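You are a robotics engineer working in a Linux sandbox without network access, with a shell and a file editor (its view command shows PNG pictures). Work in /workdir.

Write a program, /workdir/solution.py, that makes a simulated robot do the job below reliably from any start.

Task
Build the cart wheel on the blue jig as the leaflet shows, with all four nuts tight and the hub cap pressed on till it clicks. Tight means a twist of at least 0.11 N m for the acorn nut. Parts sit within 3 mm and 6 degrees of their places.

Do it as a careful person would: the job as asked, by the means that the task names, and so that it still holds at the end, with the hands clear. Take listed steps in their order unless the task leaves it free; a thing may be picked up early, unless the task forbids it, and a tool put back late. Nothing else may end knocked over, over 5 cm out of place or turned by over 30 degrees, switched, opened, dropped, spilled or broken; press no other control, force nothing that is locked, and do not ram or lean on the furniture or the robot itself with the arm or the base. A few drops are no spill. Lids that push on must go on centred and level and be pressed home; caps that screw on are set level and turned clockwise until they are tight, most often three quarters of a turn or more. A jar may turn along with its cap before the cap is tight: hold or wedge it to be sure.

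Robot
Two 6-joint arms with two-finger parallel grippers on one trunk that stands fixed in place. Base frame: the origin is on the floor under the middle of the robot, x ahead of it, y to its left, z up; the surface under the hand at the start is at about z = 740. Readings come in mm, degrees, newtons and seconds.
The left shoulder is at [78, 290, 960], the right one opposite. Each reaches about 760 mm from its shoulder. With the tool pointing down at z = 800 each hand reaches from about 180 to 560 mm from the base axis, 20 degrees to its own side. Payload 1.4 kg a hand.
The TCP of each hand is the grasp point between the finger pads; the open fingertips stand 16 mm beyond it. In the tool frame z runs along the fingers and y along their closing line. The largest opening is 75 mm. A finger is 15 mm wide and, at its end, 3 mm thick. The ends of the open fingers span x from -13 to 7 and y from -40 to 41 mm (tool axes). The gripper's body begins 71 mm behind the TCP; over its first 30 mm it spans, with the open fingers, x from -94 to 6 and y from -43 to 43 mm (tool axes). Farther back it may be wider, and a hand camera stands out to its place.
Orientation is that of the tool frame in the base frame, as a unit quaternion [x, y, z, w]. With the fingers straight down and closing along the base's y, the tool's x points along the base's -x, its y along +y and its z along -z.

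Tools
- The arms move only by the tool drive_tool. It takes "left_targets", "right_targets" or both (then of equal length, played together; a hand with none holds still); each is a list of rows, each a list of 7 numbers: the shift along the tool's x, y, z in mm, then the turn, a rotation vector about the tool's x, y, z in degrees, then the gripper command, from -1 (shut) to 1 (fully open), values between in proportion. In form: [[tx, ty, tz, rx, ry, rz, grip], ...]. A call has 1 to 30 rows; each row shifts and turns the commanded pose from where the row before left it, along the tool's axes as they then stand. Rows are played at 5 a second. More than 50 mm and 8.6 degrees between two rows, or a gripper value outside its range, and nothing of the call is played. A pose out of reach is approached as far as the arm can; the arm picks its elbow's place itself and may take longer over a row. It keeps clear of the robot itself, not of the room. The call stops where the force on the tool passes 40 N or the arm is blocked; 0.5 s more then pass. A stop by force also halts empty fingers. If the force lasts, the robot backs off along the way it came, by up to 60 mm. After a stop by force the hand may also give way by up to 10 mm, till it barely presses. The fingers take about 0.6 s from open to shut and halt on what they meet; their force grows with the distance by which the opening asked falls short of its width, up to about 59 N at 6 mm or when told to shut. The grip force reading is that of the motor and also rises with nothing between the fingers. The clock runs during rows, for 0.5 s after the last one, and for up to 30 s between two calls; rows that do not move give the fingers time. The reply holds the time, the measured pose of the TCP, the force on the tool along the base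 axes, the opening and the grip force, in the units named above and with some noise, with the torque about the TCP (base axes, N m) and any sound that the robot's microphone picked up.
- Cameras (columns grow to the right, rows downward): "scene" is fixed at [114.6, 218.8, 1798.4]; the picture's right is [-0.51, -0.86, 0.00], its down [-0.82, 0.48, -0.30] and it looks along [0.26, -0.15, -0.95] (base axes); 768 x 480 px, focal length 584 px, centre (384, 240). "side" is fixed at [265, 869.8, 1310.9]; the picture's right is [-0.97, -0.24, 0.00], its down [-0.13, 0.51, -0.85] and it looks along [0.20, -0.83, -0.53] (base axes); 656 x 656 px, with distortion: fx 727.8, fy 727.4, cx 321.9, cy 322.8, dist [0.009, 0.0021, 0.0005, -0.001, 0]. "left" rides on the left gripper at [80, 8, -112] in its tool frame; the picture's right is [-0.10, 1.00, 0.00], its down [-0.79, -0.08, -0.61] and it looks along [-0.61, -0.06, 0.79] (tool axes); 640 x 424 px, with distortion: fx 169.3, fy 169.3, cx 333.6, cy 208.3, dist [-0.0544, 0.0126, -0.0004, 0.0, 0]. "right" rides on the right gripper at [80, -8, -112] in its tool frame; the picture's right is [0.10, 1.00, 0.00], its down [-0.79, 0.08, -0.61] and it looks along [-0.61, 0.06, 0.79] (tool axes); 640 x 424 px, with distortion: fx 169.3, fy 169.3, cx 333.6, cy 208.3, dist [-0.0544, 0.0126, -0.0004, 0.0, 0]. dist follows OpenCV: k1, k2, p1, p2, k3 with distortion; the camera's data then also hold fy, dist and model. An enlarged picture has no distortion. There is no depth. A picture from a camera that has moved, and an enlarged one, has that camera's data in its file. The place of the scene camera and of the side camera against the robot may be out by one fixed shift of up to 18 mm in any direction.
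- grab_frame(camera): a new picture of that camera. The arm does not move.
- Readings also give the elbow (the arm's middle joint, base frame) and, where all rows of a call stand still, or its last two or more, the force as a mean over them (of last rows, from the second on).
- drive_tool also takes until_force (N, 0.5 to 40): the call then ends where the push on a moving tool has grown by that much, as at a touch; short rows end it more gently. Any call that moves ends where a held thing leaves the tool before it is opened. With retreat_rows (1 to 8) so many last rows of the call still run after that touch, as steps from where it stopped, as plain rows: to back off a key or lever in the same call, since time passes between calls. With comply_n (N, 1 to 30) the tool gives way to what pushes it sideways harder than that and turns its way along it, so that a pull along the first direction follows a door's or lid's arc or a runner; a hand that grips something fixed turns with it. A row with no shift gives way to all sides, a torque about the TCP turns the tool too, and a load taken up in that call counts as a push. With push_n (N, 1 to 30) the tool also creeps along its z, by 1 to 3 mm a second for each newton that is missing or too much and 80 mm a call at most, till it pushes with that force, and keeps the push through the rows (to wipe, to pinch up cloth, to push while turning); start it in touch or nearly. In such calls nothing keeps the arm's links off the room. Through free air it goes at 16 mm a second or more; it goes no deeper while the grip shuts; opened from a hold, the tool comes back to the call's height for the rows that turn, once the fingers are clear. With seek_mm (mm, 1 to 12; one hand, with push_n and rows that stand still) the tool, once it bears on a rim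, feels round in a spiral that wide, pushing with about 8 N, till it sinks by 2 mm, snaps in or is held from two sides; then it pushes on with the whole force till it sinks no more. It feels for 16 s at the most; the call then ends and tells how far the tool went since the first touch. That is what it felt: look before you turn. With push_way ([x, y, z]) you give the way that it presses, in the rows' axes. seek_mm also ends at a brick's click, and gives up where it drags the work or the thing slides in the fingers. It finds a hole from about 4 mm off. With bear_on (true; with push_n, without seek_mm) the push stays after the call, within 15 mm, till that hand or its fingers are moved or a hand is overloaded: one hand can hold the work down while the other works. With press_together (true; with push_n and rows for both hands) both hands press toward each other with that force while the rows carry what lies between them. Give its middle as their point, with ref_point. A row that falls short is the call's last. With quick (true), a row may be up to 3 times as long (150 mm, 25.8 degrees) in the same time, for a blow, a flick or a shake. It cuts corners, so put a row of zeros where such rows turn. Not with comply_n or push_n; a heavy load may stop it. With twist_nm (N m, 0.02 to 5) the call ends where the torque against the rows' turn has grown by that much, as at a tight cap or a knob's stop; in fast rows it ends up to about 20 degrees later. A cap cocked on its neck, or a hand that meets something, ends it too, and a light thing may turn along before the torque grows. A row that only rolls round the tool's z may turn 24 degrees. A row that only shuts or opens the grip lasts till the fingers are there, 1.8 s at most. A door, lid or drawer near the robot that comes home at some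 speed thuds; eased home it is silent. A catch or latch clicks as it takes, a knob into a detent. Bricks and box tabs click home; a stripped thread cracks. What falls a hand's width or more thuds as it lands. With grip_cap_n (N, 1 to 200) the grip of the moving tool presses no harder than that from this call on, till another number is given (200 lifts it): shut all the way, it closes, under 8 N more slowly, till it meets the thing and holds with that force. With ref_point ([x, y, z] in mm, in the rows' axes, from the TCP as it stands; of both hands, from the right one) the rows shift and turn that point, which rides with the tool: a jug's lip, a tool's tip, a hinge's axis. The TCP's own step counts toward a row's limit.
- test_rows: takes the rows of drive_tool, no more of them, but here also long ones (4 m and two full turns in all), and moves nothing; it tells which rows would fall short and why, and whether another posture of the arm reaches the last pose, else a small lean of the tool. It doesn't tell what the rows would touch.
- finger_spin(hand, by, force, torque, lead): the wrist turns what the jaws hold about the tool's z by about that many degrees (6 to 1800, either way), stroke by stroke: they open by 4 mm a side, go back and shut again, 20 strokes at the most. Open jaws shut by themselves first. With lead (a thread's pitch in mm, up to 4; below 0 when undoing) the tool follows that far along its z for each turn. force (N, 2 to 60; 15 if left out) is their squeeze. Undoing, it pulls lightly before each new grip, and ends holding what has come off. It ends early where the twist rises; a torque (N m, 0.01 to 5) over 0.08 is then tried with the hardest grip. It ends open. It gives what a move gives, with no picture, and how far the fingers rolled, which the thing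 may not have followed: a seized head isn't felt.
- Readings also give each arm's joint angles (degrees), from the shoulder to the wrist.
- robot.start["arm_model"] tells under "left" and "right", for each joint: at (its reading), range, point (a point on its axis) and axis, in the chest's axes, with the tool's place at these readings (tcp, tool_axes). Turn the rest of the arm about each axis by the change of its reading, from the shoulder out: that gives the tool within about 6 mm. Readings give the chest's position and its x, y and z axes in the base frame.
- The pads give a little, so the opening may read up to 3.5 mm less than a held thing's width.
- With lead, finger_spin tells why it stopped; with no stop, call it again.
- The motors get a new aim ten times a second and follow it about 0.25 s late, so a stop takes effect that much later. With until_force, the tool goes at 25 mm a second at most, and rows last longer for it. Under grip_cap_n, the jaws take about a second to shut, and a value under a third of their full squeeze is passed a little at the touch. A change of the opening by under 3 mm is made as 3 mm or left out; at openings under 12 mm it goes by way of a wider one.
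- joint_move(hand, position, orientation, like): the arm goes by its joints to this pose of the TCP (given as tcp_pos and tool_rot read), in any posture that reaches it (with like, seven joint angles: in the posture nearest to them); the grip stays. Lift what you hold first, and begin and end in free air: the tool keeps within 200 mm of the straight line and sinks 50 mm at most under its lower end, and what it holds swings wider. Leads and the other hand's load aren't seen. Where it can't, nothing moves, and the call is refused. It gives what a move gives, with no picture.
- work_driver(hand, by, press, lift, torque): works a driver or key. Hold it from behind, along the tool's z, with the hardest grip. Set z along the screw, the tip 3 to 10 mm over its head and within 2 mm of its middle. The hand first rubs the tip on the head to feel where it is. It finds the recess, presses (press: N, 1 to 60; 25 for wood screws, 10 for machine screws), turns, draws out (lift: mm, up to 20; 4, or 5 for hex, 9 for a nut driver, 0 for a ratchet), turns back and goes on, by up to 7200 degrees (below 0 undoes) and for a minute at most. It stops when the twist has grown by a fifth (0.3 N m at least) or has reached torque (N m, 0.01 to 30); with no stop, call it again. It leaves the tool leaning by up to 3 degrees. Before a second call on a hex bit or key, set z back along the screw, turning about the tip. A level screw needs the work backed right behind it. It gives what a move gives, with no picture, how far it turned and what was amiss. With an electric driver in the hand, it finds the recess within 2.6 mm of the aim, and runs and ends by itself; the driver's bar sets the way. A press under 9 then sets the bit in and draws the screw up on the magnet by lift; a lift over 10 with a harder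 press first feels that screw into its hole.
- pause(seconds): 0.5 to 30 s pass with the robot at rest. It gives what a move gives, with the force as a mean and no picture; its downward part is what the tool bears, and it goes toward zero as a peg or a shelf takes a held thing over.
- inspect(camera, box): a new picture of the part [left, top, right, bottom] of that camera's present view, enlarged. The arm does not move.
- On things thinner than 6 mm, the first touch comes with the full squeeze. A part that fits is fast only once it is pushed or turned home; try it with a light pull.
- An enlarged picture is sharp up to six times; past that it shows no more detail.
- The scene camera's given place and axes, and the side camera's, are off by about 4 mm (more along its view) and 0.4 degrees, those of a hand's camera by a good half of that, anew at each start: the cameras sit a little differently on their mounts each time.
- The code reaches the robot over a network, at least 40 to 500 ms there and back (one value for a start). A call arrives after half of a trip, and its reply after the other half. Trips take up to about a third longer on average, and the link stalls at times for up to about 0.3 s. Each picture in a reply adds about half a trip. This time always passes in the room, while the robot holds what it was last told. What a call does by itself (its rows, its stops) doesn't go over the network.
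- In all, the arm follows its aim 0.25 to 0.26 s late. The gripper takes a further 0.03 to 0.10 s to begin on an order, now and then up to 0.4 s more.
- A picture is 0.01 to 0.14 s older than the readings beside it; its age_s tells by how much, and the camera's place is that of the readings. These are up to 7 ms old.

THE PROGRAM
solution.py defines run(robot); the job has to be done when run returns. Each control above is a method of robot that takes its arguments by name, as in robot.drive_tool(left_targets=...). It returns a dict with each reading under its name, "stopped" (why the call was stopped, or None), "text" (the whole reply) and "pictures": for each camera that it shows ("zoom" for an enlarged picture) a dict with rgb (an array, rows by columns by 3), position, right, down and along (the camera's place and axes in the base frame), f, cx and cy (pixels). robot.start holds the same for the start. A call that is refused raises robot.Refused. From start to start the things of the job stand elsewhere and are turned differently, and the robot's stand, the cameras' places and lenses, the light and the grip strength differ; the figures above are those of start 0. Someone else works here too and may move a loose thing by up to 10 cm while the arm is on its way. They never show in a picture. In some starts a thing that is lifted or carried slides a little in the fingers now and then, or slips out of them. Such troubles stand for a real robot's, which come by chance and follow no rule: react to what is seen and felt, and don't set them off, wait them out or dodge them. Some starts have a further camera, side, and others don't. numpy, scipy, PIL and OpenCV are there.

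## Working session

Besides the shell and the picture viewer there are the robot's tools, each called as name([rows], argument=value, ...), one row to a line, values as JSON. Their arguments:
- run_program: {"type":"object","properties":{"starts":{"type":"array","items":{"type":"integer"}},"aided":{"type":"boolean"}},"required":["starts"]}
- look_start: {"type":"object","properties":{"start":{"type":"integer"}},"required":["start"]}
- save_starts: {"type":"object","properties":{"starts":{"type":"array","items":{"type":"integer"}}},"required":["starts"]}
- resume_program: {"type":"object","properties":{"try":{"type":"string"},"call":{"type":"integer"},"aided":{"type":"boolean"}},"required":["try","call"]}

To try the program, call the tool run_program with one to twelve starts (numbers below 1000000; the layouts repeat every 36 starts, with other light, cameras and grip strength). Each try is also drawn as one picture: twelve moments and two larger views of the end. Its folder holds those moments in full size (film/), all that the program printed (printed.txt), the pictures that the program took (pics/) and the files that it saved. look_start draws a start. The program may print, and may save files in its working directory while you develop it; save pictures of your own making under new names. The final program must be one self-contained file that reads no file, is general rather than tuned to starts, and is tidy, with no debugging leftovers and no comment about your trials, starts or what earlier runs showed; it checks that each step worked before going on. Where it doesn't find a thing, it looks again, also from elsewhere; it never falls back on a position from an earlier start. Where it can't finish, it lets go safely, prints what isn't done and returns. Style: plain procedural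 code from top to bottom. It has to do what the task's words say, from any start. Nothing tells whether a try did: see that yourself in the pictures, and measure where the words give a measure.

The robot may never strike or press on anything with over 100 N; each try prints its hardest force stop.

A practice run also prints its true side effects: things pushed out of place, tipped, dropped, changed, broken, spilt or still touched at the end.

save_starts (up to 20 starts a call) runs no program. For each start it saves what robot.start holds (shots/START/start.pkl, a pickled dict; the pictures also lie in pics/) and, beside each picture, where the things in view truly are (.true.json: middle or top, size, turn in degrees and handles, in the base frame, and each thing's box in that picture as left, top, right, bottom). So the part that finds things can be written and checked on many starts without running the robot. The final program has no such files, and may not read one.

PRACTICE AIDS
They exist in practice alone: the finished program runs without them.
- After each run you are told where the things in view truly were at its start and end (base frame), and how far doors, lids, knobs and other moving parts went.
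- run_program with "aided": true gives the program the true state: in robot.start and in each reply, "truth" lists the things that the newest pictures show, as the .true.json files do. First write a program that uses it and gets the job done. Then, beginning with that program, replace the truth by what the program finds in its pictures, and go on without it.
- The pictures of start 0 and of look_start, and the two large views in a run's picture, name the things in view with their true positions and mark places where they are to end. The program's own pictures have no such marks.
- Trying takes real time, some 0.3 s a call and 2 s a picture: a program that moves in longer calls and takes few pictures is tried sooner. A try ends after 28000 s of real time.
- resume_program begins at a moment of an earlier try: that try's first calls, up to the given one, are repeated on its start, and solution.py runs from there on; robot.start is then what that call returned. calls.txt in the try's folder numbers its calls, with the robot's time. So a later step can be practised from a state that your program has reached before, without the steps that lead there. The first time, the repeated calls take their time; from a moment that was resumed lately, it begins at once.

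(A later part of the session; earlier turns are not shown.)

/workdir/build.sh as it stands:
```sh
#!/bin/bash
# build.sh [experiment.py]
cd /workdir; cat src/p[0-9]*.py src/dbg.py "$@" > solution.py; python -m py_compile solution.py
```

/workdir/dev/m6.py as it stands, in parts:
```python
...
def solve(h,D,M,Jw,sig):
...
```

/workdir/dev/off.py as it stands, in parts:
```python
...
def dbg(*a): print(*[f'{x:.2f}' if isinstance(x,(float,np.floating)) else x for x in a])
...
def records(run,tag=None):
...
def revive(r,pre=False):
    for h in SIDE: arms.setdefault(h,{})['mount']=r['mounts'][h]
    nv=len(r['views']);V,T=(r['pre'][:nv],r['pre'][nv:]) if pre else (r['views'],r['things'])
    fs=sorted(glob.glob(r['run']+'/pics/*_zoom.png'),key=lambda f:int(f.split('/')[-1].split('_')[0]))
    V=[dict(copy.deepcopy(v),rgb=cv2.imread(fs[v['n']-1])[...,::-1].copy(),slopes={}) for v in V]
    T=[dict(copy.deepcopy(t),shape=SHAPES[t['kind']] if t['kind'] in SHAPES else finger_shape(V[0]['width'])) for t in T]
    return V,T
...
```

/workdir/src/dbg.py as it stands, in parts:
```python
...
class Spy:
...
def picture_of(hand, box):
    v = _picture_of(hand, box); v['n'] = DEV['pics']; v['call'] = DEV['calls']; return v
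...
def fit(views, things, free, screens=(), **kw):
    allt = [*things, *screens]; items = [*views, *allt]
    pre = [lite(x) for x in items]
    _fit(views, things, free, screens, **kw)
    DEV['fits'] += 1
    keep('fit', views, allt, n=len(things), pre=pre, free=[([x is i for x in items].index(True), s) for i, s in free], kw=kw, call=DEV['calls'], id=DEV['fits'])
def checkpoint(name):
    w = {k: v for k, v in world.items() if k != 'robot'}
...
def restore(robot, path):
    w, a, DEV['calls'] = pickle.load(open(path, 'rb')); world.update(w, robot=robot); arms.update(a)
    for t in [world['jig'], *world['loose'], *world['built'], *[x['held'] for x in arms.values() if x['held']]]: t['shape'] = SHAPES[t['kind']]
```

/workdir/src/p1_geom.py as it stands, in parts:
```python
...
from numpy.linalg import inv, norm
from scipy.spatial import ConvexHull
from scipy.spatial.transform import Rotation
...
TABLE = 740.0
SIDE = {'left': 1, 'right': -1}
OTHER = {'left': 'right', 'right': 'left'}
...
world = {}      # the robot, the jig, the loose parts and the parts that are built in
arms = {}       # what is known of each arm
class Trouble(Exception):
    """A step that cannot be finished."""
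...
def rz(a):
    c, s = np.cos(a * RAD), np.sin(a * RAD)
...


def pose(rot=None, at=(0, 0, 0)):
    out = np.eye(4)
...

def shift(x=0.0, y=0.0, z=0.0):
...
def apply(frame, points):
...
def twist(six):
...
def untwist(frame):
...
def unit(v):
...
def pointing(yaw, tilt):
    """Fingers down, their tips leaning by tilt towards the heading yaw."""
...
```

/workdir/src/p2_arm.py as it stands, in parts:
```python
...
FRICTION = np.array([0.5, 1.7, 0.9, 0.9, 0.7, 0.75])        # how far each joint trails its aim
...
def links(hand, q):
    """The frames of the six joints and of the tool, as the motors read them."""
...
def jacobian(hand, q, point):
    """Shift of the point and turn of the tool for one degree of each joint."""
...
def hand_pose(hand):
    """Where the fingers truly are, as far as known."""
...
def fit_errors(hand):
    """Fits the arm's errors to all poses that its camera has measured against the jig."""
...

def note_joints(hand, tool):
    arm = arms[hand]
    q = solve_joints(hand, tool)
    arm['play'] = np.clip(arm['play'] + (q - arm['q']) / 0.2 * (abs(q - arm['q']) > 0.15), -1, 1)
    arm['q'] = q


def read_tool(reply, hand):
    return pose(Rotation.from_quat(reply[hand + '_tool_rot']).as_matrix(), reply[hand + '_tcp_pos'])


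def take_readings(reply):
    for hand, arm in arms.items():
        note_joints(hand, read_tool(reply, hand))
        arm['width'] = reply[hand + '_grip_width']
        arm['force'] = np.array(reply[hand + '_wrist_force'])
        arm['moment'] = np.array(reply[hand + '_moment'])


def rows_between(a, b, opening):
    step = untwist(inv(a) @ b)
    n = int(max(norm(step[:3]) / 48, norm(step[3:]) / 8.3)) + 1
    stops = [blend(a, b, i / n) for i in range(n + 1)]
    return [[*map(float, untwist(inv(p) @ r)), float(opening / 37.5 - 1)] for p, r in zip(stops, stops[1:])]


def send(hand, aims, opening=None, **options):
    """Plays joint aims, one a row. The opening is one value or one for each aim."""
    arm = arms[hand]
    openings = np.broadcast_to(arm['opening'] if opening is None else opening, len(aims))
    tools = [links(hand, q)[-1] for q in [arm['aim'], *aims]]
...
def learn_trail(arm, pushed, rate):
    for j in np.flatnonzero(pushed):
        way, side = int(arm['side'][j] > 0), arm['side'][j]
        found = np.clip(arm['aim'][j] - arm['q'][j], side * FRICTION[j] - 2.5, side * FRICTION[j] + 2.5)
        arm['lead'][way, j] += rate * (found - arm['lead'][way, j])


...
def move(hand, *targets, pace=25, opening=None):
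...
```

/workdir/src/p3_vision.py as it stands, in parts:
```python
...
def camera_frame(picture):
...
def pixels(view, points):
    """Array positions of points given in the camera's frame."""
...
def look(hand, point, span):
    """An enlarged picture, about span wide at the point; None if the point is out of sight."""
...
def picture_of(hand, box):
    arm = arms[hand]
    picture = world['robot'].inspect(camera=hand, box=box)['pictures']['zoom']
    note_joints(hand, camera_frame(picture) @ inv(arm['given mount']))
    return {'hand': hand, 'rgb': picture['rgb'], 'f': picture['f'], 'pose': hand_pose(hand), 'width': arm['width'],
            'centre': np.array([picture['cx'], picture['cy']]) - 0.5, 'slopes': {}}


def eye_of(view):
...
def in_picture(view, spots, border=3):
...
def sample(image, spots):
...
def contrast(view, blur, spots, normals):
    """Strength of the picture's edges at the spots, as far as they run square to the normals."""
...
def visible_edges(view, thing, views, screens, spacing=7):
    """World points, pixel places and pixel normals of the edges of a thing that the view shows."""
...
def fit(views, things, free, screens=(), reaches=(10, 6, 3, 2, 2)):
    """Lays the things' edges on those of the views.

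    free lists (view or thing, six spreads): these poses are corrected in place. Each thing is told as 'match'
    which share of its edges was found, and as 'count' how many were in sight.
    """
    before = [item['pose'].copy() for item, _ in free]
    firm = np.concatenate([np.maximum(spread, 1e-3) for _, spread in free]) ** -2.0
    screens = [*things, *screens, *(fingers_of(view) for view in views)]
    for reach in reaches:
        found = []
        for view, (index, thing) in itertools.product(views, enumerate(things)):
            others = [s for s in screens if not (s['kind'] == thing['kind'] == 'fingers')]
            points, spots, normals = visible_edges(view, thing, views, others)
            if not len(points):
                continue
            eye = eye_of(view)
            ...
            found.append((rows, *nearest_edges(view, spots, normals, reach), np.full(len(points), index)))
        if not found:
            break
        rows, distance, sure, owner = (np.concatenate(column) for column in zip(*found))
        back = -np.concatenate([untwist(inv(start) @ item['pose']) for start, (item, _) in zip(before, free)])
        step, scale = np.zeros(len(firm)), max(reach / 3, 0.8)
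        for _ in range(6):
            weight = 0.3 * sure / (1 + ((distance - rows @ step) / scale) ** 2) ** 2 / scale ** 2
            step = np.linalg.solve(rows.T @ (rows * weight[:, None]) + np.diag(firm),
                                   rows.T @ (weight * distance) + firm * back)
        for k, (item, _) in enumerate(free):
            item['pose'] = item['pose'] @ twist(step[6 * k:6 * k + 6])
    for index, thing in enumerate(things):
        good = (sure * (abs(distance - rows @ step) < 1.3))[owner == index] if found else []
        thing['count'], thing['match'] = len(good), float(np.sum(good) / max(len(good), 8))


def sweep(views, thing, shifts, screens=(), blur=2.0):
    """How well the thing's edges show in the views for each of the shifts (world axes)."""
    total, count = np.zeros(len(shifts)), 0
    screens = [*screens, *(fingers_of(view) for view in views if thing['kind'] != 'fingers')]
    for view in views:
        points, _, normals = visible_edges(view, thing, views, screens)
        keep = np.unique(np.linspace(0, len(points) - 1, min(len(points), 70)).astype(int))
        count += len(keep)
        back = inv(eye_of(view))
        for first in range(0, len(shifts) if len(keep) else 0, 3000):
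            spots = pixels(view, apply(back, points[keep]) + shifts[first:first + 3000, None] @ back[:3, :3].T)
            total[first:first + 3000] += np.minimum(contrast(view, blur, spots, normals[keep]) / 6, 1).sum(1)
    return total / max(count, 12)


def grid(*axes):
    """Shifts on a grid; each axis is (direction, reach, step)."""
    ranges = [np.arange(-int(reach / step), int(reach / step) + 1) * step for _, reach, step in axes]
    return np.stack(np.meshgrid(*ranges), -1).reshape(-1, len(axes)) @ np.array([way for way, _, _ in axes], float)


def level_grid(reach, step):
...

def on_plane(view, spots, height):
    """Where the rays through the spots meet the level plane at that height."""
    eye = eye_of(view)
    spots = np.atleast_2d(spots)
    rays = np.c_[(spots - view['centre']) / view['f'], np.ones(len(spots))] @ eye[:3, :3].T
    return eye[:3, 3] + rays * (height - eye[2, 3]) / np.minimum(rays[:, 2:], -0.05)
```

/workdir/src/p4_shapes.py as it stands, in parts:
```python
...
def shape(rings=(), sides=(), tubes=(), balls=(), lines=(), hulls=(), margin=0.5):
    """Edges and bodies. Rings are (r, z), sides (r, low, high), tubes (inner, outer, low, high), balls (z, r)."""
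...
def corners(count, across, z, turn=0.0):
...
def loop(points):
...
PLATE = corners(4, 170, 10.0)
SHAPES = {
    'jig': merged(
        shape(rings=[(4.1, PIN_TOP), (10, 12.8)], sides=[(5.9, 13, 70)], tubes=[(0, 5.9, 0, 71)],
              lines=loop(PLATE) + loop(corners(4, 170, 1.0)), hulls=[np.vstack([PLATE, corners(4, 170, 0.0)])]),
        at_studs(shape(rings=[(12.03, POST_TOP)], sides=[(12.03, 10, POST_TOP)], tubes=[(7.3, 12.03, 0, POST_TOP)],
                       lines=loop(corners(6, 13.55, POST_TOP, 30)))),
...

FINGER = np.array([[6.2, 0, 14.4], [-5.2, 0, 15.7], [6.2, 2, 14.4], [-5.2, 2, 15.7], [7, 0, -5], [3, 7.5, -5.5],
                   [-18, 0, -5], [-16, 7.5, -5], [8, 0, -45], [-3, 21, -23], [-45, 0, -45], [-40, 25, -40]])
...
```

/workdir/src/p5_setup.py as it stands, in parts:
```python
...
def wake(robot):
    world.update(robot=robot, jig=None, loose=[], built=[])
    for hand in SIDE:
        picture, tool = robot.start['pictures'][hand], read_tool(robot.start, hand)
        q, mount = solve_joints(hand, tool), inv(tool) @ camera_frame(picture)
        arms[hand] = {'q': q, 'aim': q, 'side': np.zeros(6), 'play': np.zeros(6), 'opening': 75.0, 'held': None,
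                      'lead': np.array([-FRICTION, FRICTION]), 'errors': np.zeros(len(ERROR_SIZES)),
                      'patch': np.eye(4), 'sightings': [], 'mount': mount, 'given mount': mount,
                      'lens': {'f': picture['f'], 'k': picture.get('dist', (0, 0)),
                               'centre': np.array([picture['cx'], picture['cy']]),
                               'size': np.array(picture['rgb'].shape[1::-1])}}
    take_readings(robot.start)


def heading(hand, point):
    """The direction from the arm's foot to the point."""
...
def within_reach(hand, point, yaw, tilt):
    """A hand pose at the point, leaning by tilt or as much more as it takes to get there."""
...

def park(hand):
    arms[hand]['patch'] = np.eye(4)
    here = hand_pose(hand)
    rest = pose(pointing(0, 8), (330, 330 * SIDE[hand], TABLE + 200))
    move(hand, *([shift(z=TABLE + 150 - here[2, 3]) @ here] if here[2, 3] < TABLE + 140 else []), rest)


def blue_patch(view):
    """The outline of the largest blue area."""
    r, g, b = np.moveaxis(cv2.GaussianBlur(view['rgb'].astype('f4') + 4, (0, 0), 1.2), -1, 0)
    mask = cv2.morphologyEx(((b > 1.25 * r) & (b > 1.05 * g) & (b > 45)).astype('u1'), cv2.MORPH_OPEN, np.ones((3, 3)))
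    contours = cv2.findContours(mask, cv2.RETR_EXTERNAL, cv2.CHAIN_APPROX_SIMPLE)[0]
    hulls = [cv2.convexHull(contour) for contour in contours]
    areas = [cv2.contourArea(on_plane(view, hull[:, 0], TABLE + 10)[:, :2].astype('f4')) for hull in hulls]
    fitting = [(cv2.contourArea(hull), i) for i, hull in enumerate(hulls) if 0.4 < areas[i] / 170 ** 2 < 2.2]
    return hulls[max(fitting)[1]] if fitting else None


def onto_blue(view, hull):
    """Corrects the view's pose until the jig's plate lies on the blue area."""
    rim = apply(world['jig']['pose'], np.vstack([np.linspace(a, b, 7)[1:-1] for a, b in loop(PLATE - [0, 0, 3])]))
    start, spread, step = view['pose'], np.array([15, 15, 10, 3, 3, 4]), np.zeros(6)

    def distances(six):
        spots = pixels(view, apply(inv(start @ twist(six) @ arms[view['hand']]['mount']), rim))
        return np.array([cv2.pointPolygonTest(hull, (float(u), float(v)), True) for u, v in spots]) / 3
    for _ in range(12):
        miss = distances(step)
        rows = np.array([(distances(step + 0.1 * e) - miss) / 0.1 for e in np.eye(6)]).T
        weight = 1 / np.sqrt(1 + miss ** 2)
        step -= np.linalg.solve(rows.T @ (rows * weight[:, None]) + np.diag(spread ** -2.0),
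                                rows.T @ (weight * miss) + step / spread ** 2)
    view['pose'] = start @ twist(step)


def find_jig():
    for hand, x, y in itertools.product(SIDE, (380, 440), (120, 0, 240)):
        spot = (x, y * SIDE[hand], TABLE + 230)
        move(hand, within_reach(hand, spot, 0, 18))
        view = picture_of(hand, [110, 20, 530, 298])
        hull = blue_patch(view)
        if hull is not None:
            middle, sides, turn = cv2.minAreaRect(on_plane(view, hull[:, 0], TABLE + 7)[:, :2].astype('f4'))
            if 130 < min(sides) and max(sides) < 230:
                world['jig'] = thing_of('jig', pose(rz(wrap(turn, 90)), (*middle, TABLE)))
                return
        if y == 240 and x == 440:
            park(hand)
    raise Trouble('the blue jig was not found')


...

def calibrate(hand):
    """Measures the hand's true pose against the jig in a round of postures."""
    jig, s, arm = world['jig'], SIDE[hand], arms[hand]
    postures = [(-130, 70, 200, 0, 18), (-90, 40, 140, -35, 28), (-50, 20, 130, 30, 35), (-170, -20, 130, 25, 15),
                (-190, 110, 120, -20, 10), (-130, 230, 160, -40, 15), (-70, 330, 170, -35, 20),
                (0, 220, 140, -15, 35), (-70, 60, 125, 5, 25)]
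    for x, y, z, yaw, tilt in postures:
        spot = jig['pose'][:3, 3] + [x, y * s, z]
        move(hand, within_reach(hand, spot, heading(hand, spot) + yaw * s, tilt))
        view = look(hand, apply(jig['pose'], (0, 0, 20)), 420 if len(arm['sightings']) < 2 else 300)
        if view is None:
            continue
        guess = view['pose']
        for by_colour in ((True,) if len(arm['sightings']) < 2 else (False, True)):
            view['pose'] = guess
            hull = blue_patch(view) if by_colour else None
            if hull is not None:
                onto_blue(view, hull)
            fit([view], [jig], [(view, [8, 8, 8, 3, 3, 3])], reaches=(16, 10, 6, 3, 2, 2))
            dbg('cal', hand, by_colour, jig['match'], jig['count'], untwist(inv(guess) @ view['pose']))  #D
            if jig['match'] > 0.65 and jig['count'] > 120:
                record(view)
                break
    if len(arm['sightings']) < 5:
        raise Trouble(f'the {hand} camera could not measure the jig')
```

View /workdir/v/a.png

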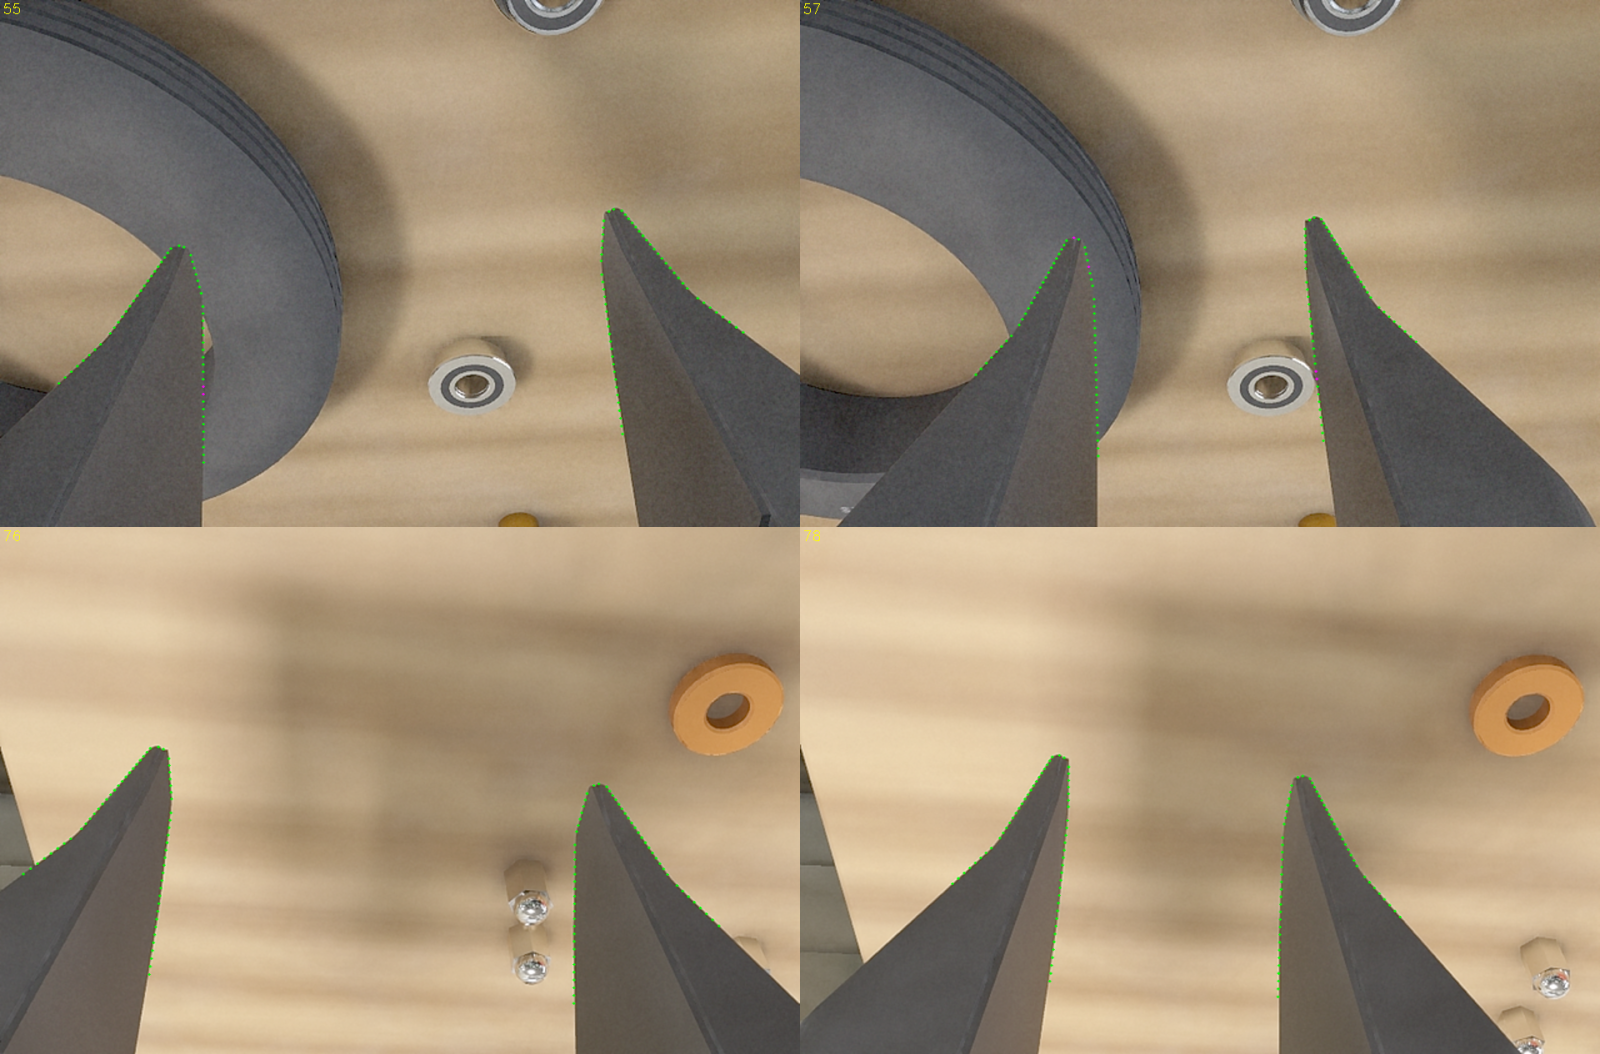

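```bash
cd /workdir/src && python - <<'E'
import re
def sub(f,a,b,n=1):
    s=open(f).read();assert a in s,(f,a);open(f,'w').write(s.replace(a,b,n))
s=open('p2_arm.py').read()
i,j=s.index('def note_joints'),s.index('def rows_between')
s=s[:i]+'''def read_tool(reply, hand):
    return pose(Rotation.from_quat(reply[hand + '_tool_rot']).as_matrix(), reply[hand + '_tcp_pos'])


def read_joints(reply, hand):
    """The joint readings, with their rounding made good from the tool's pose."""
    q, tool = np.array(reply[hand + '_joint angles'])[[0, 1, 3, 4, 5, 6]], read_tool(reply, hand)
    here = links(hand, q)[-1]
    rows = jacobian(hand, q, here[:3, 3])
    miss = np.r_[tool[:3, 3] - here[:3, 3], untwist(tool @ inv(here))[3:]]
    return q + np.linalg.solve(rows.T @ rows + np.eye(6), rows.T @ miss)


def take_readings(reply):
    for hand, arm in arms.items():
        q = read_joints(reply, hand)
        arm['play'], arm['q'] = np.clip(arm['play'] + (q - arm['q']) / 0.17, -1, 1), q
        arm['width'] = reply[hand + '_grip_width']
        arm['force'] = np.array(reply[hand + '_wrist_force'])
        arm['moment'] = np.array(reply[hand + '_moment'])


'''+s[j:]
open('p2_arm.py','w').write(s)
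sub('p2_arm.py','side * FRICTION[j] - 2.5, side * FRICTION[j] + 2.5','side * FRICTION[j] - 1.5, side * FRICTION[j] + 1.5')
sub('p3_vision.py',"    note_joints(hand, camera_frame(picture) @ inv(arm['given mount']))\n","")
sub('p5_setup.py',", 'given mount': mount","")
sub('p3_vision.py',"    firm = np.concatenate([np.maximum(spread, 1e-3) for _, spread in free]) ** -2.0\n",
"    spreads = block_diag(*(np.diag(spread) if np.ndim(spread) == 1 else spread for _, spread in free))\n    firm = inv(spreads @ spreads.T + 1e-6 * np.eye(len(spreads)))\n")
sub('p3_vision.py',"+ np.diag(firm),\n                                   rows.T @ (weight * distance) + firm * back)","+ firm, rows.T @ (weight * distance) + firm @ back)")
sub('p1_geom.py','from scipy.spatial import','from scipy.linalg import block_diag\nfrom scipy.spatial import')
sub('p3_vision.py','''def on_plane(''','''def across_grid(view, point, reach, step):
    """Shifts square to the ray from the view's eye to the point."""
    ray = unit(point - eye_of(view)[:3, 3])
    right = unit(np.cross(ray, eye_of(view)[:3, 1]))
    return grid((right, reach, step), (np.cross(ray, right), reach, step))


def best_shift(views, things, shifts, screens=(), blur=2.0):
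    scores = sweep(views, things, shifts, screens, blur) - 0.04 * norm(shifts, axis=1) / norm(shifts, axis=1).max()
    return shift(*shifts[scores.argmax()]), scores.max()


def on_plane(''')
s=open('p3_vision.py').read()
i,j=s.index('def sweep'),s.index('def grid')
s=s[:i]+'''def sweep(views, things, shifts, screens=(), blur=2.0):
    """How well the things' edges show in the views for each of the shifts (world axes)."""
    total, count = np.zeros(len(shifts)), 0
    screens = [*things, *screens, *(fingers_of(view) for view in views if things[0]['kind'] != 'fingers')]
    for view in views:
        edges = [visible_edges(view, thing, views, screens) for thing in things]
        points, _, normals = (np.vstack(column) for column in zip(*edges))
        keep = np.linspace(0, len(points) - 1, min(len(points), 90)).astype(int)
        count += len(keep)
        back = inv(eye_of(view))
        for first in range(0, len(shifts) if len(keep) else 0, 2000):
            spots = pixels(view, apply(back, points[keep]) + shifts[first:first + 2000, None] @ back[:3, :3].T)
            total[first:first + 2000] += np.minimum(contrast(view, blur, spots, normals[keep]) / 6, 1).sum(1)
    return total / max(count, 12)


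'''+s[j:]
open('p3_vision.py','w').write(s)
s=open('p4_shapes.py').read()
s=s[:s.index('FINGER = ')]+'''# One finger in the hand's frame, y counted from its pad: the tip, the part behind it, and its edges in the picture.
CORNER = np.array([4.0, 0, 16.8])
KNUCKLE = [[4.4, 0, -10.2], [4.4, 7.6, -10.2], [-30.5, 0, -10.2], [-29, 7.6, -10.2]]
FINGER = [np.array([[4, 0, 16.9], [4.6, 2.5, 16.9], [-7.6, 0, 16.4], [-7.6, 2.5, 16.4], *KNUCKLE]),
          np.array([*KNUCKLE, [5, 0, -58], [5, 27, -52], [-70, 0, -58], [-66, 27, -52]])]
FINGER_EDGE = np.array([[4.67, 12.16, -22], [4.34, 7.56, -10.24], [4.6, 2.45, 16.93], [3.44, 0, 16.93],
                        [-7.57, -0.04, 16.44], [-28.56, 0.35, -8]])
PALM = np.array(list(itertools.product((-94, 8), (-50, 50), (-71, -190))), float)


def thing_of(kind, place, holder=None):
    return {'kind': kind, 'shape': SHAPES[kind], 'pose': place, 'holder': holder}


def both_fingers(points, width):
    return [(points + [0, width / 2, 0]) * [1, s, 1] for s in (1, -1)]


def finger_shape(width):
    return shape(lines=[edge for points in both_fingers(FINGER_EDGE, width) for edge in loop(points)[1:]])


def fingers_of(view):
    if 'fingers' not in view:
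        hulls = [points for part in FINGER for points in both_fingers(part, view['width'])]
        view['fingers'] = {'kind': 'fingers', 'holder': view['hand'], 'pose': np.eye(4),
                           'shape': shape(hulls=[*hulls, PALM], margin=0.7)}
    return view['fingers']


def hand_points(hand, width):
    """Points all over the fingers, the palm and the camera."""
    camera = arms[hand]['mount']
    bodies = [*(points for part in FINGER for points in both_fingers(part, width)), PALM,
              apply(camera, list(itertools.product((-16, 16), (-16, 16), (-26, 6))))]
    return np.vstack([(body[:, None] + body)[np.triu_indices(8)] / 2 for body in bodies])


def clearance(points, things):
    """The least distance of the points from the things and the table."""
    least = points[:, 2].min() - TABLE
    for thing in things:
        if norm(points - thing['pose'][:3, 3], axis=1).min() > 150:
            continue
        local = apply(inv(thing['pose']), points)
        for x, y, inner, outer, low, high in thing['shape']['tubes']:
            r = np.hypot(local[:, 0] - x, local[:, 1] - y)
            gaps = [r - outer, (inner or -99) - r, low - local[:, 2], local[:, 2] - high]
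            least = min(least, np.max(gaps, axis=0).min())
        for planes in thing['shape']['hulls']:
            least = min(least, (local @ planes[:, :3].T + planes[:, 3]).max(1).min())
    return least

'''
open('p4_shapes.py','w').write(s)
sub('p5_setup.py','def calibrate(hand):','''def measure_fingers(hand):
    """Finds where the camera truly sits against the fingers."""
    arm = arms[hand]
    for turn in (0, 15, -15, 30):
        move(hand, within_reach(hand, (360, -120 * SIDE[hand] + turn * 4 + 600 * SIDE[hand], TABLE + 140), turn, 5))
        view = look(hand, apply(hand_pose(hand), (-5, 0, 5)), 130)
        fingers = {'kind': 'fingers', 'holder': None, 'pose': view['pose'], 'shape': finger_shape(arm['width'])}
        for reach, step, blur in ((7, 0.7, 3.0), (2, 0.25, 2.0)):
            shifts = grid(*((way, reach, step) for way in np.eye(3)))
            fingers['pose'] = best_shift([view], [fingers], shifts, blur=blur)[0] @ fingers['pose']
        fit([view], [fingers], [(fingers, [3, 3, 3, 0.15, 0.15, 0.15])])
        dbg('fingers', hand, fingers['match'], untwist(inv(view['pose']) @ fingers['pose']))  #D
        if fingers['match'] > 0.85:
            arm['mount'] = inv(fingers['pose']) @ eye_of(view)
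            return
    raise Trouble(f'the {hand} camera could not measure its fingers')


def align(view, things, point, reach, screens=()):
    """Shifts the view's pose square to its ray, so that the things' edges roughly meet the picture's."""
    step = max(2.5 * apply(inv(eye_of(view)), point)[2] / view['f'], reach / 14)
    view['pose'] = inv(best_shift([view], things, across_grid(view, point, reach, step), screens, 2.5)[0]) @ view['pose']


def calibrate(hand):''')
sub('p5_setup.py',"360, -120 * SIDE[hand] + turn * 4 + 600 * SIDE[hand]","360, (480 - 2 * abs(turn)) * SIDE[hand]")
sub('p5_setup.py',"                onto_blue(view, hull)\n","                onto_blue(view, hull)\n            align(view, [jig], jig['pose'][:3, 3], 9)\n")
open('p5_setup.py','a').write('''
def get_ready():
    for hand in SIDE:
        park(hand)
        measure_fingers(hand)
    find_jig()
    for hand in SIDE:
        calibrate(hand)
        if hand == 'left':
            foot = twist(arms[hand]['errors'][:6] * [1, 1, 0, 0, 0, 1])
            world['jig']['pose'] = inv(foot) @ world['jig']['pose']
            arms[hand]['errors'][[0, 1, 5]] = 0
            fit_errors(hand)
        park(hand)

''')
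E
cat > p6_survey.py <<'E'

# ---------------------------------------------------------------- finding the parts

# kind: how many there are, their colour, height of their foot and of their face, inner and outer radius, symmetry
KINDS = {
    'tyre': (1, 'dark', 0, 40, 68, 100, 0),
    'red rim half': (1, 'red', 0, 30, 0, 66, 90),
    'white rim half': (1, 'white', 0, 10, 20, 68, 90),
    'cap': (1, 'dark', 0, 20, 0, 20, 0),
    'seal': (1, 'orange', 0, 7, 7, 16, 0),
    'lower bearing': (1, 'metal', 0, 10, 6, 16, 0),
    'upper bearing': (1, 'metal', 0, 10, 6, 16, 0),
    'spacer': (1, 'yellow', 0, 16, 0, 10, 0),
    'washer': (4, 'yellow', 17, 19, 0, 9, 0),
    'nut': (4, 'metal', 0, 18, 0, 7, 60),
    'bolt': (4, 'metal', 0, 10, 0, 7, 60),
}
LOOKOUTS = [(410, 230, 5), (410, 420, 5), (410, 50, 8), (540, 380, 22), (540, 170, 22), (330, 330, 0), (330, 110, 0),
            (480, 520, 15), (520, 20, 25)]
CELL = 2.0


def tones(rgb):
    """Brightness, redness and blueness, all as logarithms."""
    r, g, b = np.moveaxis(np.log(rgb.astype('f4') + 10), -1, 0)
    return np.stack([(r + g + b) / 3, r - g, b - g], -1)


def colour_share(tone, colour):
    """How much tones, taken against that of the wood, are of the colour (0 to 1)."""
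    def above(value, level, width):
        return np.clip((value - level) / width + 0.5, 0, 1)
    light, red, blue = np.moveaxis(tone, -1, 0)
    grey = above(blue - red, 0.3, 0.2)
    return {'dark': grey * above(-light, 0.35, 0.3),
            'white': grey * above(light, 0.1, 0.2),
            'metal': np.maximum(grey, above(-light, 0.8, 0.3)),
            'red': above(red, 0.25, 0.2) * above(blue, 0.1, 0.2),
            'orange': above(red, 0.15, 0.12) * above(-blue, 0.05, 0.15),
            'yellow': above(-blue, 0.2, 0.16),
            'wood': above(-abs(blue), -0.22, 0.1) * above(-abs(red), -0.14, 0.08)}[colour]


def wood_tone(view):
    tone = tones(view['rgb'][::4, ::4]).reshape(-1, 3)
    warm = (tone[:, 1] > 0.08) & (tone[:, 1] < 0.45) & (tone[:, 2] < -0.15)
    return np.median(tone[warm] if warm.sum() > 200 else tone, axis=0)


def silhouette_mask(view, things):
    """The parts of the picture that these things, the fingers and the palm cover."""
    mask = np.zeros(view['rgb'].shape[:2], 'u1')
    bodies = [apply(view['pose'], p) for part in FINGER for p in both_fingers(part, view['width'])]
    bodies.append(apply(view['pose'], PALM * [1, 1, 0] + [0, 0, -71]))
    for thing in things:
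        if thing['kind'] == 'jig':
            bodies.append(apply(thing['pose'], np.vstack([PLATE, corners(4, 172, 0.0), corners(4, 80, 60.0)])))
        for x, y, _, outer, low, high in thing['shape']['tubes']:
            bodies.append(apply(thing['pose'], np.vstack([corners(16, 2 * outer + 5, z) for z in (low, high)]) + [x, y, 0]))
    for body in bodies:
        seen = apply(inv(eye_of(view)), body)
        if seen[:, 2].min() > 10:
            cv2.fillConvexPoly(mask, cv2.convexHull(pixels(view, seen).astype('i4')), 1)
    return cv2.dilate(mask, np.ones((3, 3)))


def candidates(view, kind, known):
    """Places on the table where the picture has the kind's colour in about its size, best first."""
    _, colour, _, face, inner, outer, _ = KINDS[kind]
    eye = eye_of(view)
    cells = np.arange(-380, 380, CELL)
    ground = np.stack(np.meshgrid(cells + eye[0, 3] + 80, cells + eye[1, 3], [TABLE + face], indexing='ij'), -1)[:, :, 0]
    spots = pixels(view, apply(inv(eye), ground))
    open_ground = in_picture(view, spots) * (sample(silhouette_mask(view, known), spots) == 0).astype('f4')
    tone = sample(tones(cv2.GaussianBlur(view['rgb'], (0, 0), 0.7)), spots) - wood_tone(view)
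    radius = np.hypot(*np.meshgrid(*[np.arange(-int(outer / CELL) - 14, int(outer / CELL) + 15) * CELL] * 2))

    def mean(values, low, high, least):
        kernel = ((radius >= low) & (radius <= high)).astype('f4')
        return (cv2.filter2D((values * open_ground).astype('f4'), -1, kernel / kernel.sum())
                / np.maximum(cv2.filter2D(open_ground, -1, kernel / kernel.sum()), least))
    share = colour_share(tone, colour)
    score = mean(share, inner, outer, 0.8) - mean(share, outer + 12, outer + 26, 0.2)
    score *= mean(colour_share(tone, 'wood'), outer + 12, outer + 26, 0.2) > 0.55
    score *= norm(ground[..., :2] - eye[:2, 3] - [80, 0], axis=-1) < 250
    peaks = (score > (0.2 if outer < 12 else 0.4)) & (score == cv2.dilate(score, np.ones((9, 9))))
    return [ground[i, j] for i, j in sorted(np.argwhere(peaks), key=lambda at: -score[at[0], at[1]])[:6]]


def locate(views, thing, reach, screens=(), turn=None, rise=1.5):
    """Corrects the pose of an upright thing, which lies within reach and turn of where it is thought to be."""
    symmetry = KINDS[thing['kind']][6]
    turn = symmetry / 2 if turn is None else turn
    start, size = thing['pose'], KINDS[thing['kind']][5]
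    step = max(2.2 * apply(inv(eye_of(views[0])), start[:3, 3])[2] / views[0]['f'], reach / 14)
    trials = []
    for yaw in np.arange(-turn, turn + 0.1, 3 if size > 50 else 10) if symmetry else [0]:
        thing['pose'] = start @ pose(rz(yaw))
        step_by, score = best_shift(views, [thing], level_grid(reach, step), screens)
        trials.append((score, step_by @ thing['pose']))
    thing['pose'] = max(trials, key=lambda trial: trial[0])[1]
    fit(views, [thing], [(thing, [3, 3, rise, 0.2, 0.2, 6 if symmetry else 0])], screens, reaches=(7, 4, 3, 2, 2))
    return thing['match']


def identify(view, spot, colour, size, screens):
    """The kind of part of that colour and about that size that best explains the picture at the spot."""
    trials = []
    for kind, (_, own_colour, foot, _, _, outer, _) in KINDS.items():
        if own_colour == colour and 0.35 < outer / size < 2.8:
            thing = thing_of(kind, pose(at=(*spot[:2], TABLE + foot)))
            locate([view], thing, 8 + outer / 5, screens)
            trials.append(thing)
    dbg('identify', spot, [(t['kind'], round(t['match'], 2), t['count']) for t in trials])  #D
    return max(trials, key=lambda thing: thing['match'])


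def everything():
    return [world['jig'], *world['built'], *world['loose']]


def missing():
    have = [thing['kind'] for thing in everything()] + [arm['held']['kind'] for arm in arms.values() if arm['held']]
    return [kind for kind in KINDS if have.count(kind) < KINDS[kind][0]]


def scan(hand):
    """Adds the missing parts that the hand's camera sees from where it is."""
    view = picture_of(hand, [90, 0, 550, 305])
    tried = []
    for kind in KINDS:
        _, colour, _, _, _, outer, _ = KINDS[kind]
        for spot in candidates(view, kind, everything()) if kind in missing() else []:
            near = [thing['pose'][:2, 3] for thing in world['loose']] + [at for at, was in tried if was == colour]
            if kind not in missing() or any(norm(spot[:2] - at) < 14 for at in near):
                continue
            tried.append((spot[:2], colour))
            close = look(hand, spot, 3.4 * outer + 30)
            thing = close and identify(close, spot, colour, outer, everything())
            if thing and thing['match'] > 0.5 and thing['kind'] in missing():
                world['loose'].append(thing)


def survey(near=None, wanted=None):
    """Looks over the table from one lookout after the other, until nothing wanted is missing."""
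    spots = [(hand, np.array([x, y * SIDE[hand], TABLE + 225]), tilt) for x, y, tilt in LOOKOUTS for hand in SIDE]
    if near is not None:
        spots.sort(key=lambda spot: norm(spot[1][:2] - near[:2]))
    for hand, spot, tilt in spots:
        if not any(kind == wanted or wanted is None for kind in missing()):
            return
        travel(hand, within_reach(hand, spot, 0, tilt))
        scan(hand)

E
python - <<'E'
s=open('/workdir/src/p5_setup.py').read()
i,j=s.index('def park('),s.index('def blue_patch')
s=s[:i]+'''def raised(hand, target):
    """The target, raised until the hand and what it holds pass over all that stands on the table."""
    held = arms[hand]['held']
    lowest = apply(target, hand_points(hand, 0))[:, 2].min()
    if held:
        lowest = min(lowest, (target @ held['pose'])[2, 3])
    return shift(z=max(TABLE + 105 - lowest, 0)) @ target


def travel(hand, target):
    """Up, over and down to the target; the other hand makes room first."""
    gap = hand_pose(OTHER[hand])[:3, 3] - target[:3, 3]
    if -gap[1] * SIDE[hand] < 165 and norm(gap[:2]) < 330:
        park(OTHER[hand])
    arms[hand]['patch'] = np.eye(4)
    stops = [hand_pose(hand)]
    for stop in (raised(hand, stops[0]), raised(hand, target), target):
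        if norm(untwist(inv(stops[-1]) @ stop)) > 4:
            stops.append(stop)
    move(hand, *(stops[1:] or [target]))


def park(hand):
    travel(hand, pose(pointing(0, 8), (330, 380 * SIDE[hand], TABLE + 190)))


'''+s[j:]
s=s.replace("        move(hand, within_reach(hand, spot, 0, 18))","        travel(hand, within_reach(hand, spot, 0, 18))").replace("        if y == 240 and x == 440:\n            park(hand)\n","")
s=s.replace("        move(hand, within_reach(hand, spot, heading","        travel(hand, within_reach(hand, spot, heading")
open('/workdir/src/p5_setup.py','w').write(s)
E
cat > ../dev/e8.py <<'E'
def run(robot):
    wake(Spy(robot)); get_ready(); checkpoint('cal')
    survey(); dbg('missing',missing())
    for t in world['loose']: dbg(t['kind'],untwist(t['pose']),t['match'])
    checkpoint('survey')
    for t in world['loose']:
        p=t['pose'][:3,3];h='left' if p[1]>-60 else 'right';R=KINDS[t['kind']][5];V=[]
        for yaw,tilt,up,back in ((-20,25,75,25),(25,35,70,10)):
            a=heading(h,p)+yaw;travel(h,within_reach(h,p+rz(a)@[-back+R*.3,0,up+R*.4],a,tilt))
            v=look(h,p+[0,0,10],3*R+20)
            if v: c=dict(t);locate([v],c,6,everything()[:1]);keep('close',[v],[c]);dbg('close',t['kind'],untwist(inv(t['pose'])@c['pose']),c['match'])
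E
cd /workdir; sed -i "s/t\['shape'\] = SHAPES\[t\['kind'\]\]/t['shape'] = SHAPES[t['kind']]/" src/dbg.py; ./build.sh dev/e8.py
cat > dev/m9.py <<'E'
exec(open('dev/off.py').read())
for s in (3,13,8):
    w,a,_=pickle.load(open(f'runs/011_start{s}/state_cal.pkl','rb'));world.update(w);arms.update(a);world['jig']['shape']=SHAPES['jig']
    for r in records(f'011_start{s}','survey')[:10:(1 if s==3 else 3)]:
        v=revive(r)[0][0];t=time.time();print(s,v['call'],wood_tone(v),{k[:6]:[(int(p[0]),int(p[1])) for p in c] for k in KINDS if k not in('upper bearing','nut') and (c:=candidates(v,k,[world['jig']]))},round(time.time()-t,1))
E
python dev/m9.py
```

```text
3 44 [ 4.9   0.19 -0.29] {'tyre': [(400, 310)], 'cap': [(330, 344), (394, 386), (468, 354), (342, 246), (256, 276), (482, 300)], 'seal': [(578, 472)], 'lower ': [(464, 448), (318, 472), (258, 256), (260, 316), (452, 378), (424, 388)], 'spacer': [(570, 466)], 'washer': [(568, 466)], 'bolt': [(318, 468), (466, 444), (588, 470), (264, 324), (246, 232), (566, 464)]} 0.6
3 46 [ 4.87  0.19 -0.29] {'tyre': [(398, 300)], 'cap': [(342, 250), (334, 260), (378, 228), (392, 224), (362, 234), (336, 356)], 'lower ': [(464, 448), (260, 136), (320, 468), (264, 188), (320, 332), (362, 230)], 'spacer': [(636, 182), (640, 224), (626, 144), (638, 266)], 'washer': [(636, 182), (640, 224), (626, 144), (638, 266)], 'bolt': [(402, 114), (338, 2), (308, 96), (320, 468), (464, 442), (386, 42)]} 0.5
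3 48 [ 4.91  0.2  -0.3 ] {'tyre': [(396, 294)], 'red ri': [(372, -161)], 'cap': [(336, 274), (450, 238), (480, 274)], 'lower ': [(564, -103), (546, -121), (454, 218)], 'bolt': [(404, 110), (340, -1), (310, 92), (388, 38), (560, -93), (456, 214)]} 0.6
3 50 [ 4.9   0.19 -0.31] {'cap': [(484, 275), (488, 315)], 'seal': [(576, 469)], 'lower ': [(490, 325), (484, 257), (492, 289)], 'spacer': [(578, 469), (650, 269), (646, 227), (642, 187)], 'washer': [(574, 467), (646, 271), (644, 229), (640, 189)], 'bolt': [(582, 471), (488, 349), (476, 229), (730, 267), (498, 179), (530, 181)]} 0.6
3 52 [ 4.86  0.19 -0.31] {'lower ': [(739, 250), (495, 306)], 'spacer': [(565, 454), (649, 266), (643, 224), (639, 184), (635, 142)], 'washer': [(565, 454), (647, 266), (641, 224), (637, 184), (633, 144)], 'bolt': [(499, 326), (495, 280), (565, 452), (729, 256), (499, 172), (523, 172)]} 0.6
3 65 [ 4.97  0.19 -0.29] {'red ri': [(366, -190)], 'cap': [(576, -348), (254, -272), (258, -312)], 'seal': [(360, -330)], 'lower ': [(576, -346), (260, -316), (258, -268), (506, -562), (442, -564)], 'spacer': [(352, -332)], 'washer': [(350, -334)], 'bolt': [(554, -352), (598, -342), (266, -322), (276, -510), (258, -254), (244, -240)]} 0.6
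3 67 [ 5.04  0.2  -0.29] {'red ri': [(371, -177)], 'white ': [(587, -155)], 'cap': [(263, -145)], 'seal': [(363, -323)], 'lower ': [(265, -187), (265, -141), (573, -347), (537, -173), (525, -141)], 'spacer': [(367, -325), (363, -315)], 'washer': [(365, -327), (359, -313)], 'bolt': [(569, -349), (337, -15), (269, -195), (279, -397), (269, -133), (385, 18)]} 0.5
3 69 [ 4.97  0.2  -0.3 ] {'red ri': [(376, -168)], 'white ': [(592, -152)], 'lower ': [(622, -108), (576, -102), (540, -158)], 'spacer': [(366, -298)], 'washer': [(364, -298)], 'bolt': [(312, 85), (390, 31), (340, -8), (406, 103), (536, -120), (546, -108)]} 0.6
3 71 [ 5.02  0.2  -0.31] {'white ': [(582, -165)], 'cap': [(580, -347)], 'lower ': [(580, -347), (578, -217), (542, -195), (556, -209), (706, -555), (590, -557)], 'bolt': [(560, -355), (592, -341), (698, -547), (600, -553), (476, -277), (520, -269)]} 0.6
3 73 [ 5.11  0.2  -0.3 ] {'white ': [(588, -156)], 'cap': [(586, -348)], 'lower ': [(586, -346), (538, -170)], 'bolt': [(568, -330), (604, -362), (496, -18), (568, -18), (520, -18), (534, -18)]} 0.6
13 44 [ 4.9   0.21 -0.3 ] {'tyre': [(447, 278)], 'cap': [(519, 318), (465, 350), (373, 294), (399, 206)], 'lower ': [(451, 456), (373, 442), (263, 260), (265, 310), (465, 352), (527, 312)], 'spacer': [(515, 424)], 'washer': [(511, 424), (513, 424)], 'bolt': [(371, 438), (449, 452), (525, 424), (269, 320), (549, 306), (249, 234)]} 0.5
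13 50 [ 4.97  0.21 -0.32] {'tyre': [(444, 277)], 'cap': [(498, 337), (500, 207), (534, 251), (598, 637)], 'lower ': [(500, 339)], 'spacer': [(514, 423), (622, 195)], 'washer': [(514, 423), (618, 197)], 'bolt': [(516, 425), (496, 353), (594, 641), (548, 641)]} 0.6
13 67 [ 4.94  0.19 -0.29] {'red ri': [(395, -223)], 'white ': [(583, -155)], 'cap': [(567, -295)], 'seal': [(335, -327)], 'lower ': [(569, -293), (269, -183), (269, -141), (535, -141), (533, -173)], 'spacer': [(335, -331), (335, -319)], 'washer': [(333, -331)], 'bolt': [(367, -43), (395, 10), (549, -283), (589, -291), (271, -193), (529, -121)]} 0.6
13 73 [ 4.87  0.19 -0.29] {'white ': [(581, -155)], 'cap': [(567, -293)], 'lower ': [(567, -295), (711, -263), (533, -175)], 'bolt': [(551, -281), (577, -301), (703, -269), (557, -435), (521, -131), (527, -119)]} 0.6
8 44 [ 4.81  0.19 -0.26] {'tyre': [(464, 265)], 'cap': [(532, 311), (488, 335), (478, 337), (418, 191), (392, 283), (388, 267)], 'lower ': [(448, 401), (382, 449), (540, 309), (500, 335), (254, 247), (270, 311)], 'spacer': [(500, 437)], 'washer': [(496, 437)], 'bolt': [(382, 445), (442, 401), (566, 295), (514, 441), (242, 225), (534, 261)]} 0.6
8 50 [ 4.8   0.19 -0.27] {'tyre': [(462, 265)], 'cap': [(504, 331), (538, 303), (608, 631)], 'lower ': [(500, 331), (526, 319)], 'spacer': [(506, 441), (664, 317), (648, 235), (642, 193), (656, 275)], 'washer': [(506, 441), (660, 319), (646, 237), (640, 197), (654, 277)], 'bolt': [(508, 441), (604, 635), (746, 299), (474, 207), (556, 637), (542, 637)]} 0.6
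8 67 [ 5.07  0.2  -0.26] {'red ri': [(396, -215)], 'white ': [(588, -237)], 'cap': [(520, -375), (260, -151)], 'seal': [(346, -353)], 'lower ': [(520, -375), (266, -185), (268, -145), (536, -241), (420, -21)], 'spacer': [(346, -355), (346, -343)], 'washer': [(346, -355), (344, -341)], 'bolt': [(416, -15), (344, -89), (536, -89), (504, -363), (532, -385), (448, -83)]} 0.5
8 73 [ 4.89  0.21 -0.27] {'white ': [(589, -237)], 'cap': [(521, -377)], 'lower ': [(525, -379), (741, -111)], 'bolt': [(529, -391), (521, -355), (561, -453), (735, -119), (491, -81), (527, -219)]} 0.6
```

```bash
cd /workdir; for i in $(seq 0 19); do n=$(python -c "
import json,os
f='shots/$i/pics/000_scene.true.json'
print(len(json.load(open(f))['things']) if os.path.exists(f) else 'none')"); echo -n "$i:$n "; done; sed -i 's/at\[1\]\])\[:6\]\]/at[1]])[:9]]/' src/p6_survey.py; ./build.sh dev/e8.py
```

```text
0:none 1:16 2:none 3:16 4:16 5:16 6:16 7:16 8:none 9:16 10:16 11:16 12:16 13:16 14:none 15:16 16:16 17:16 18:16 19:none 
```

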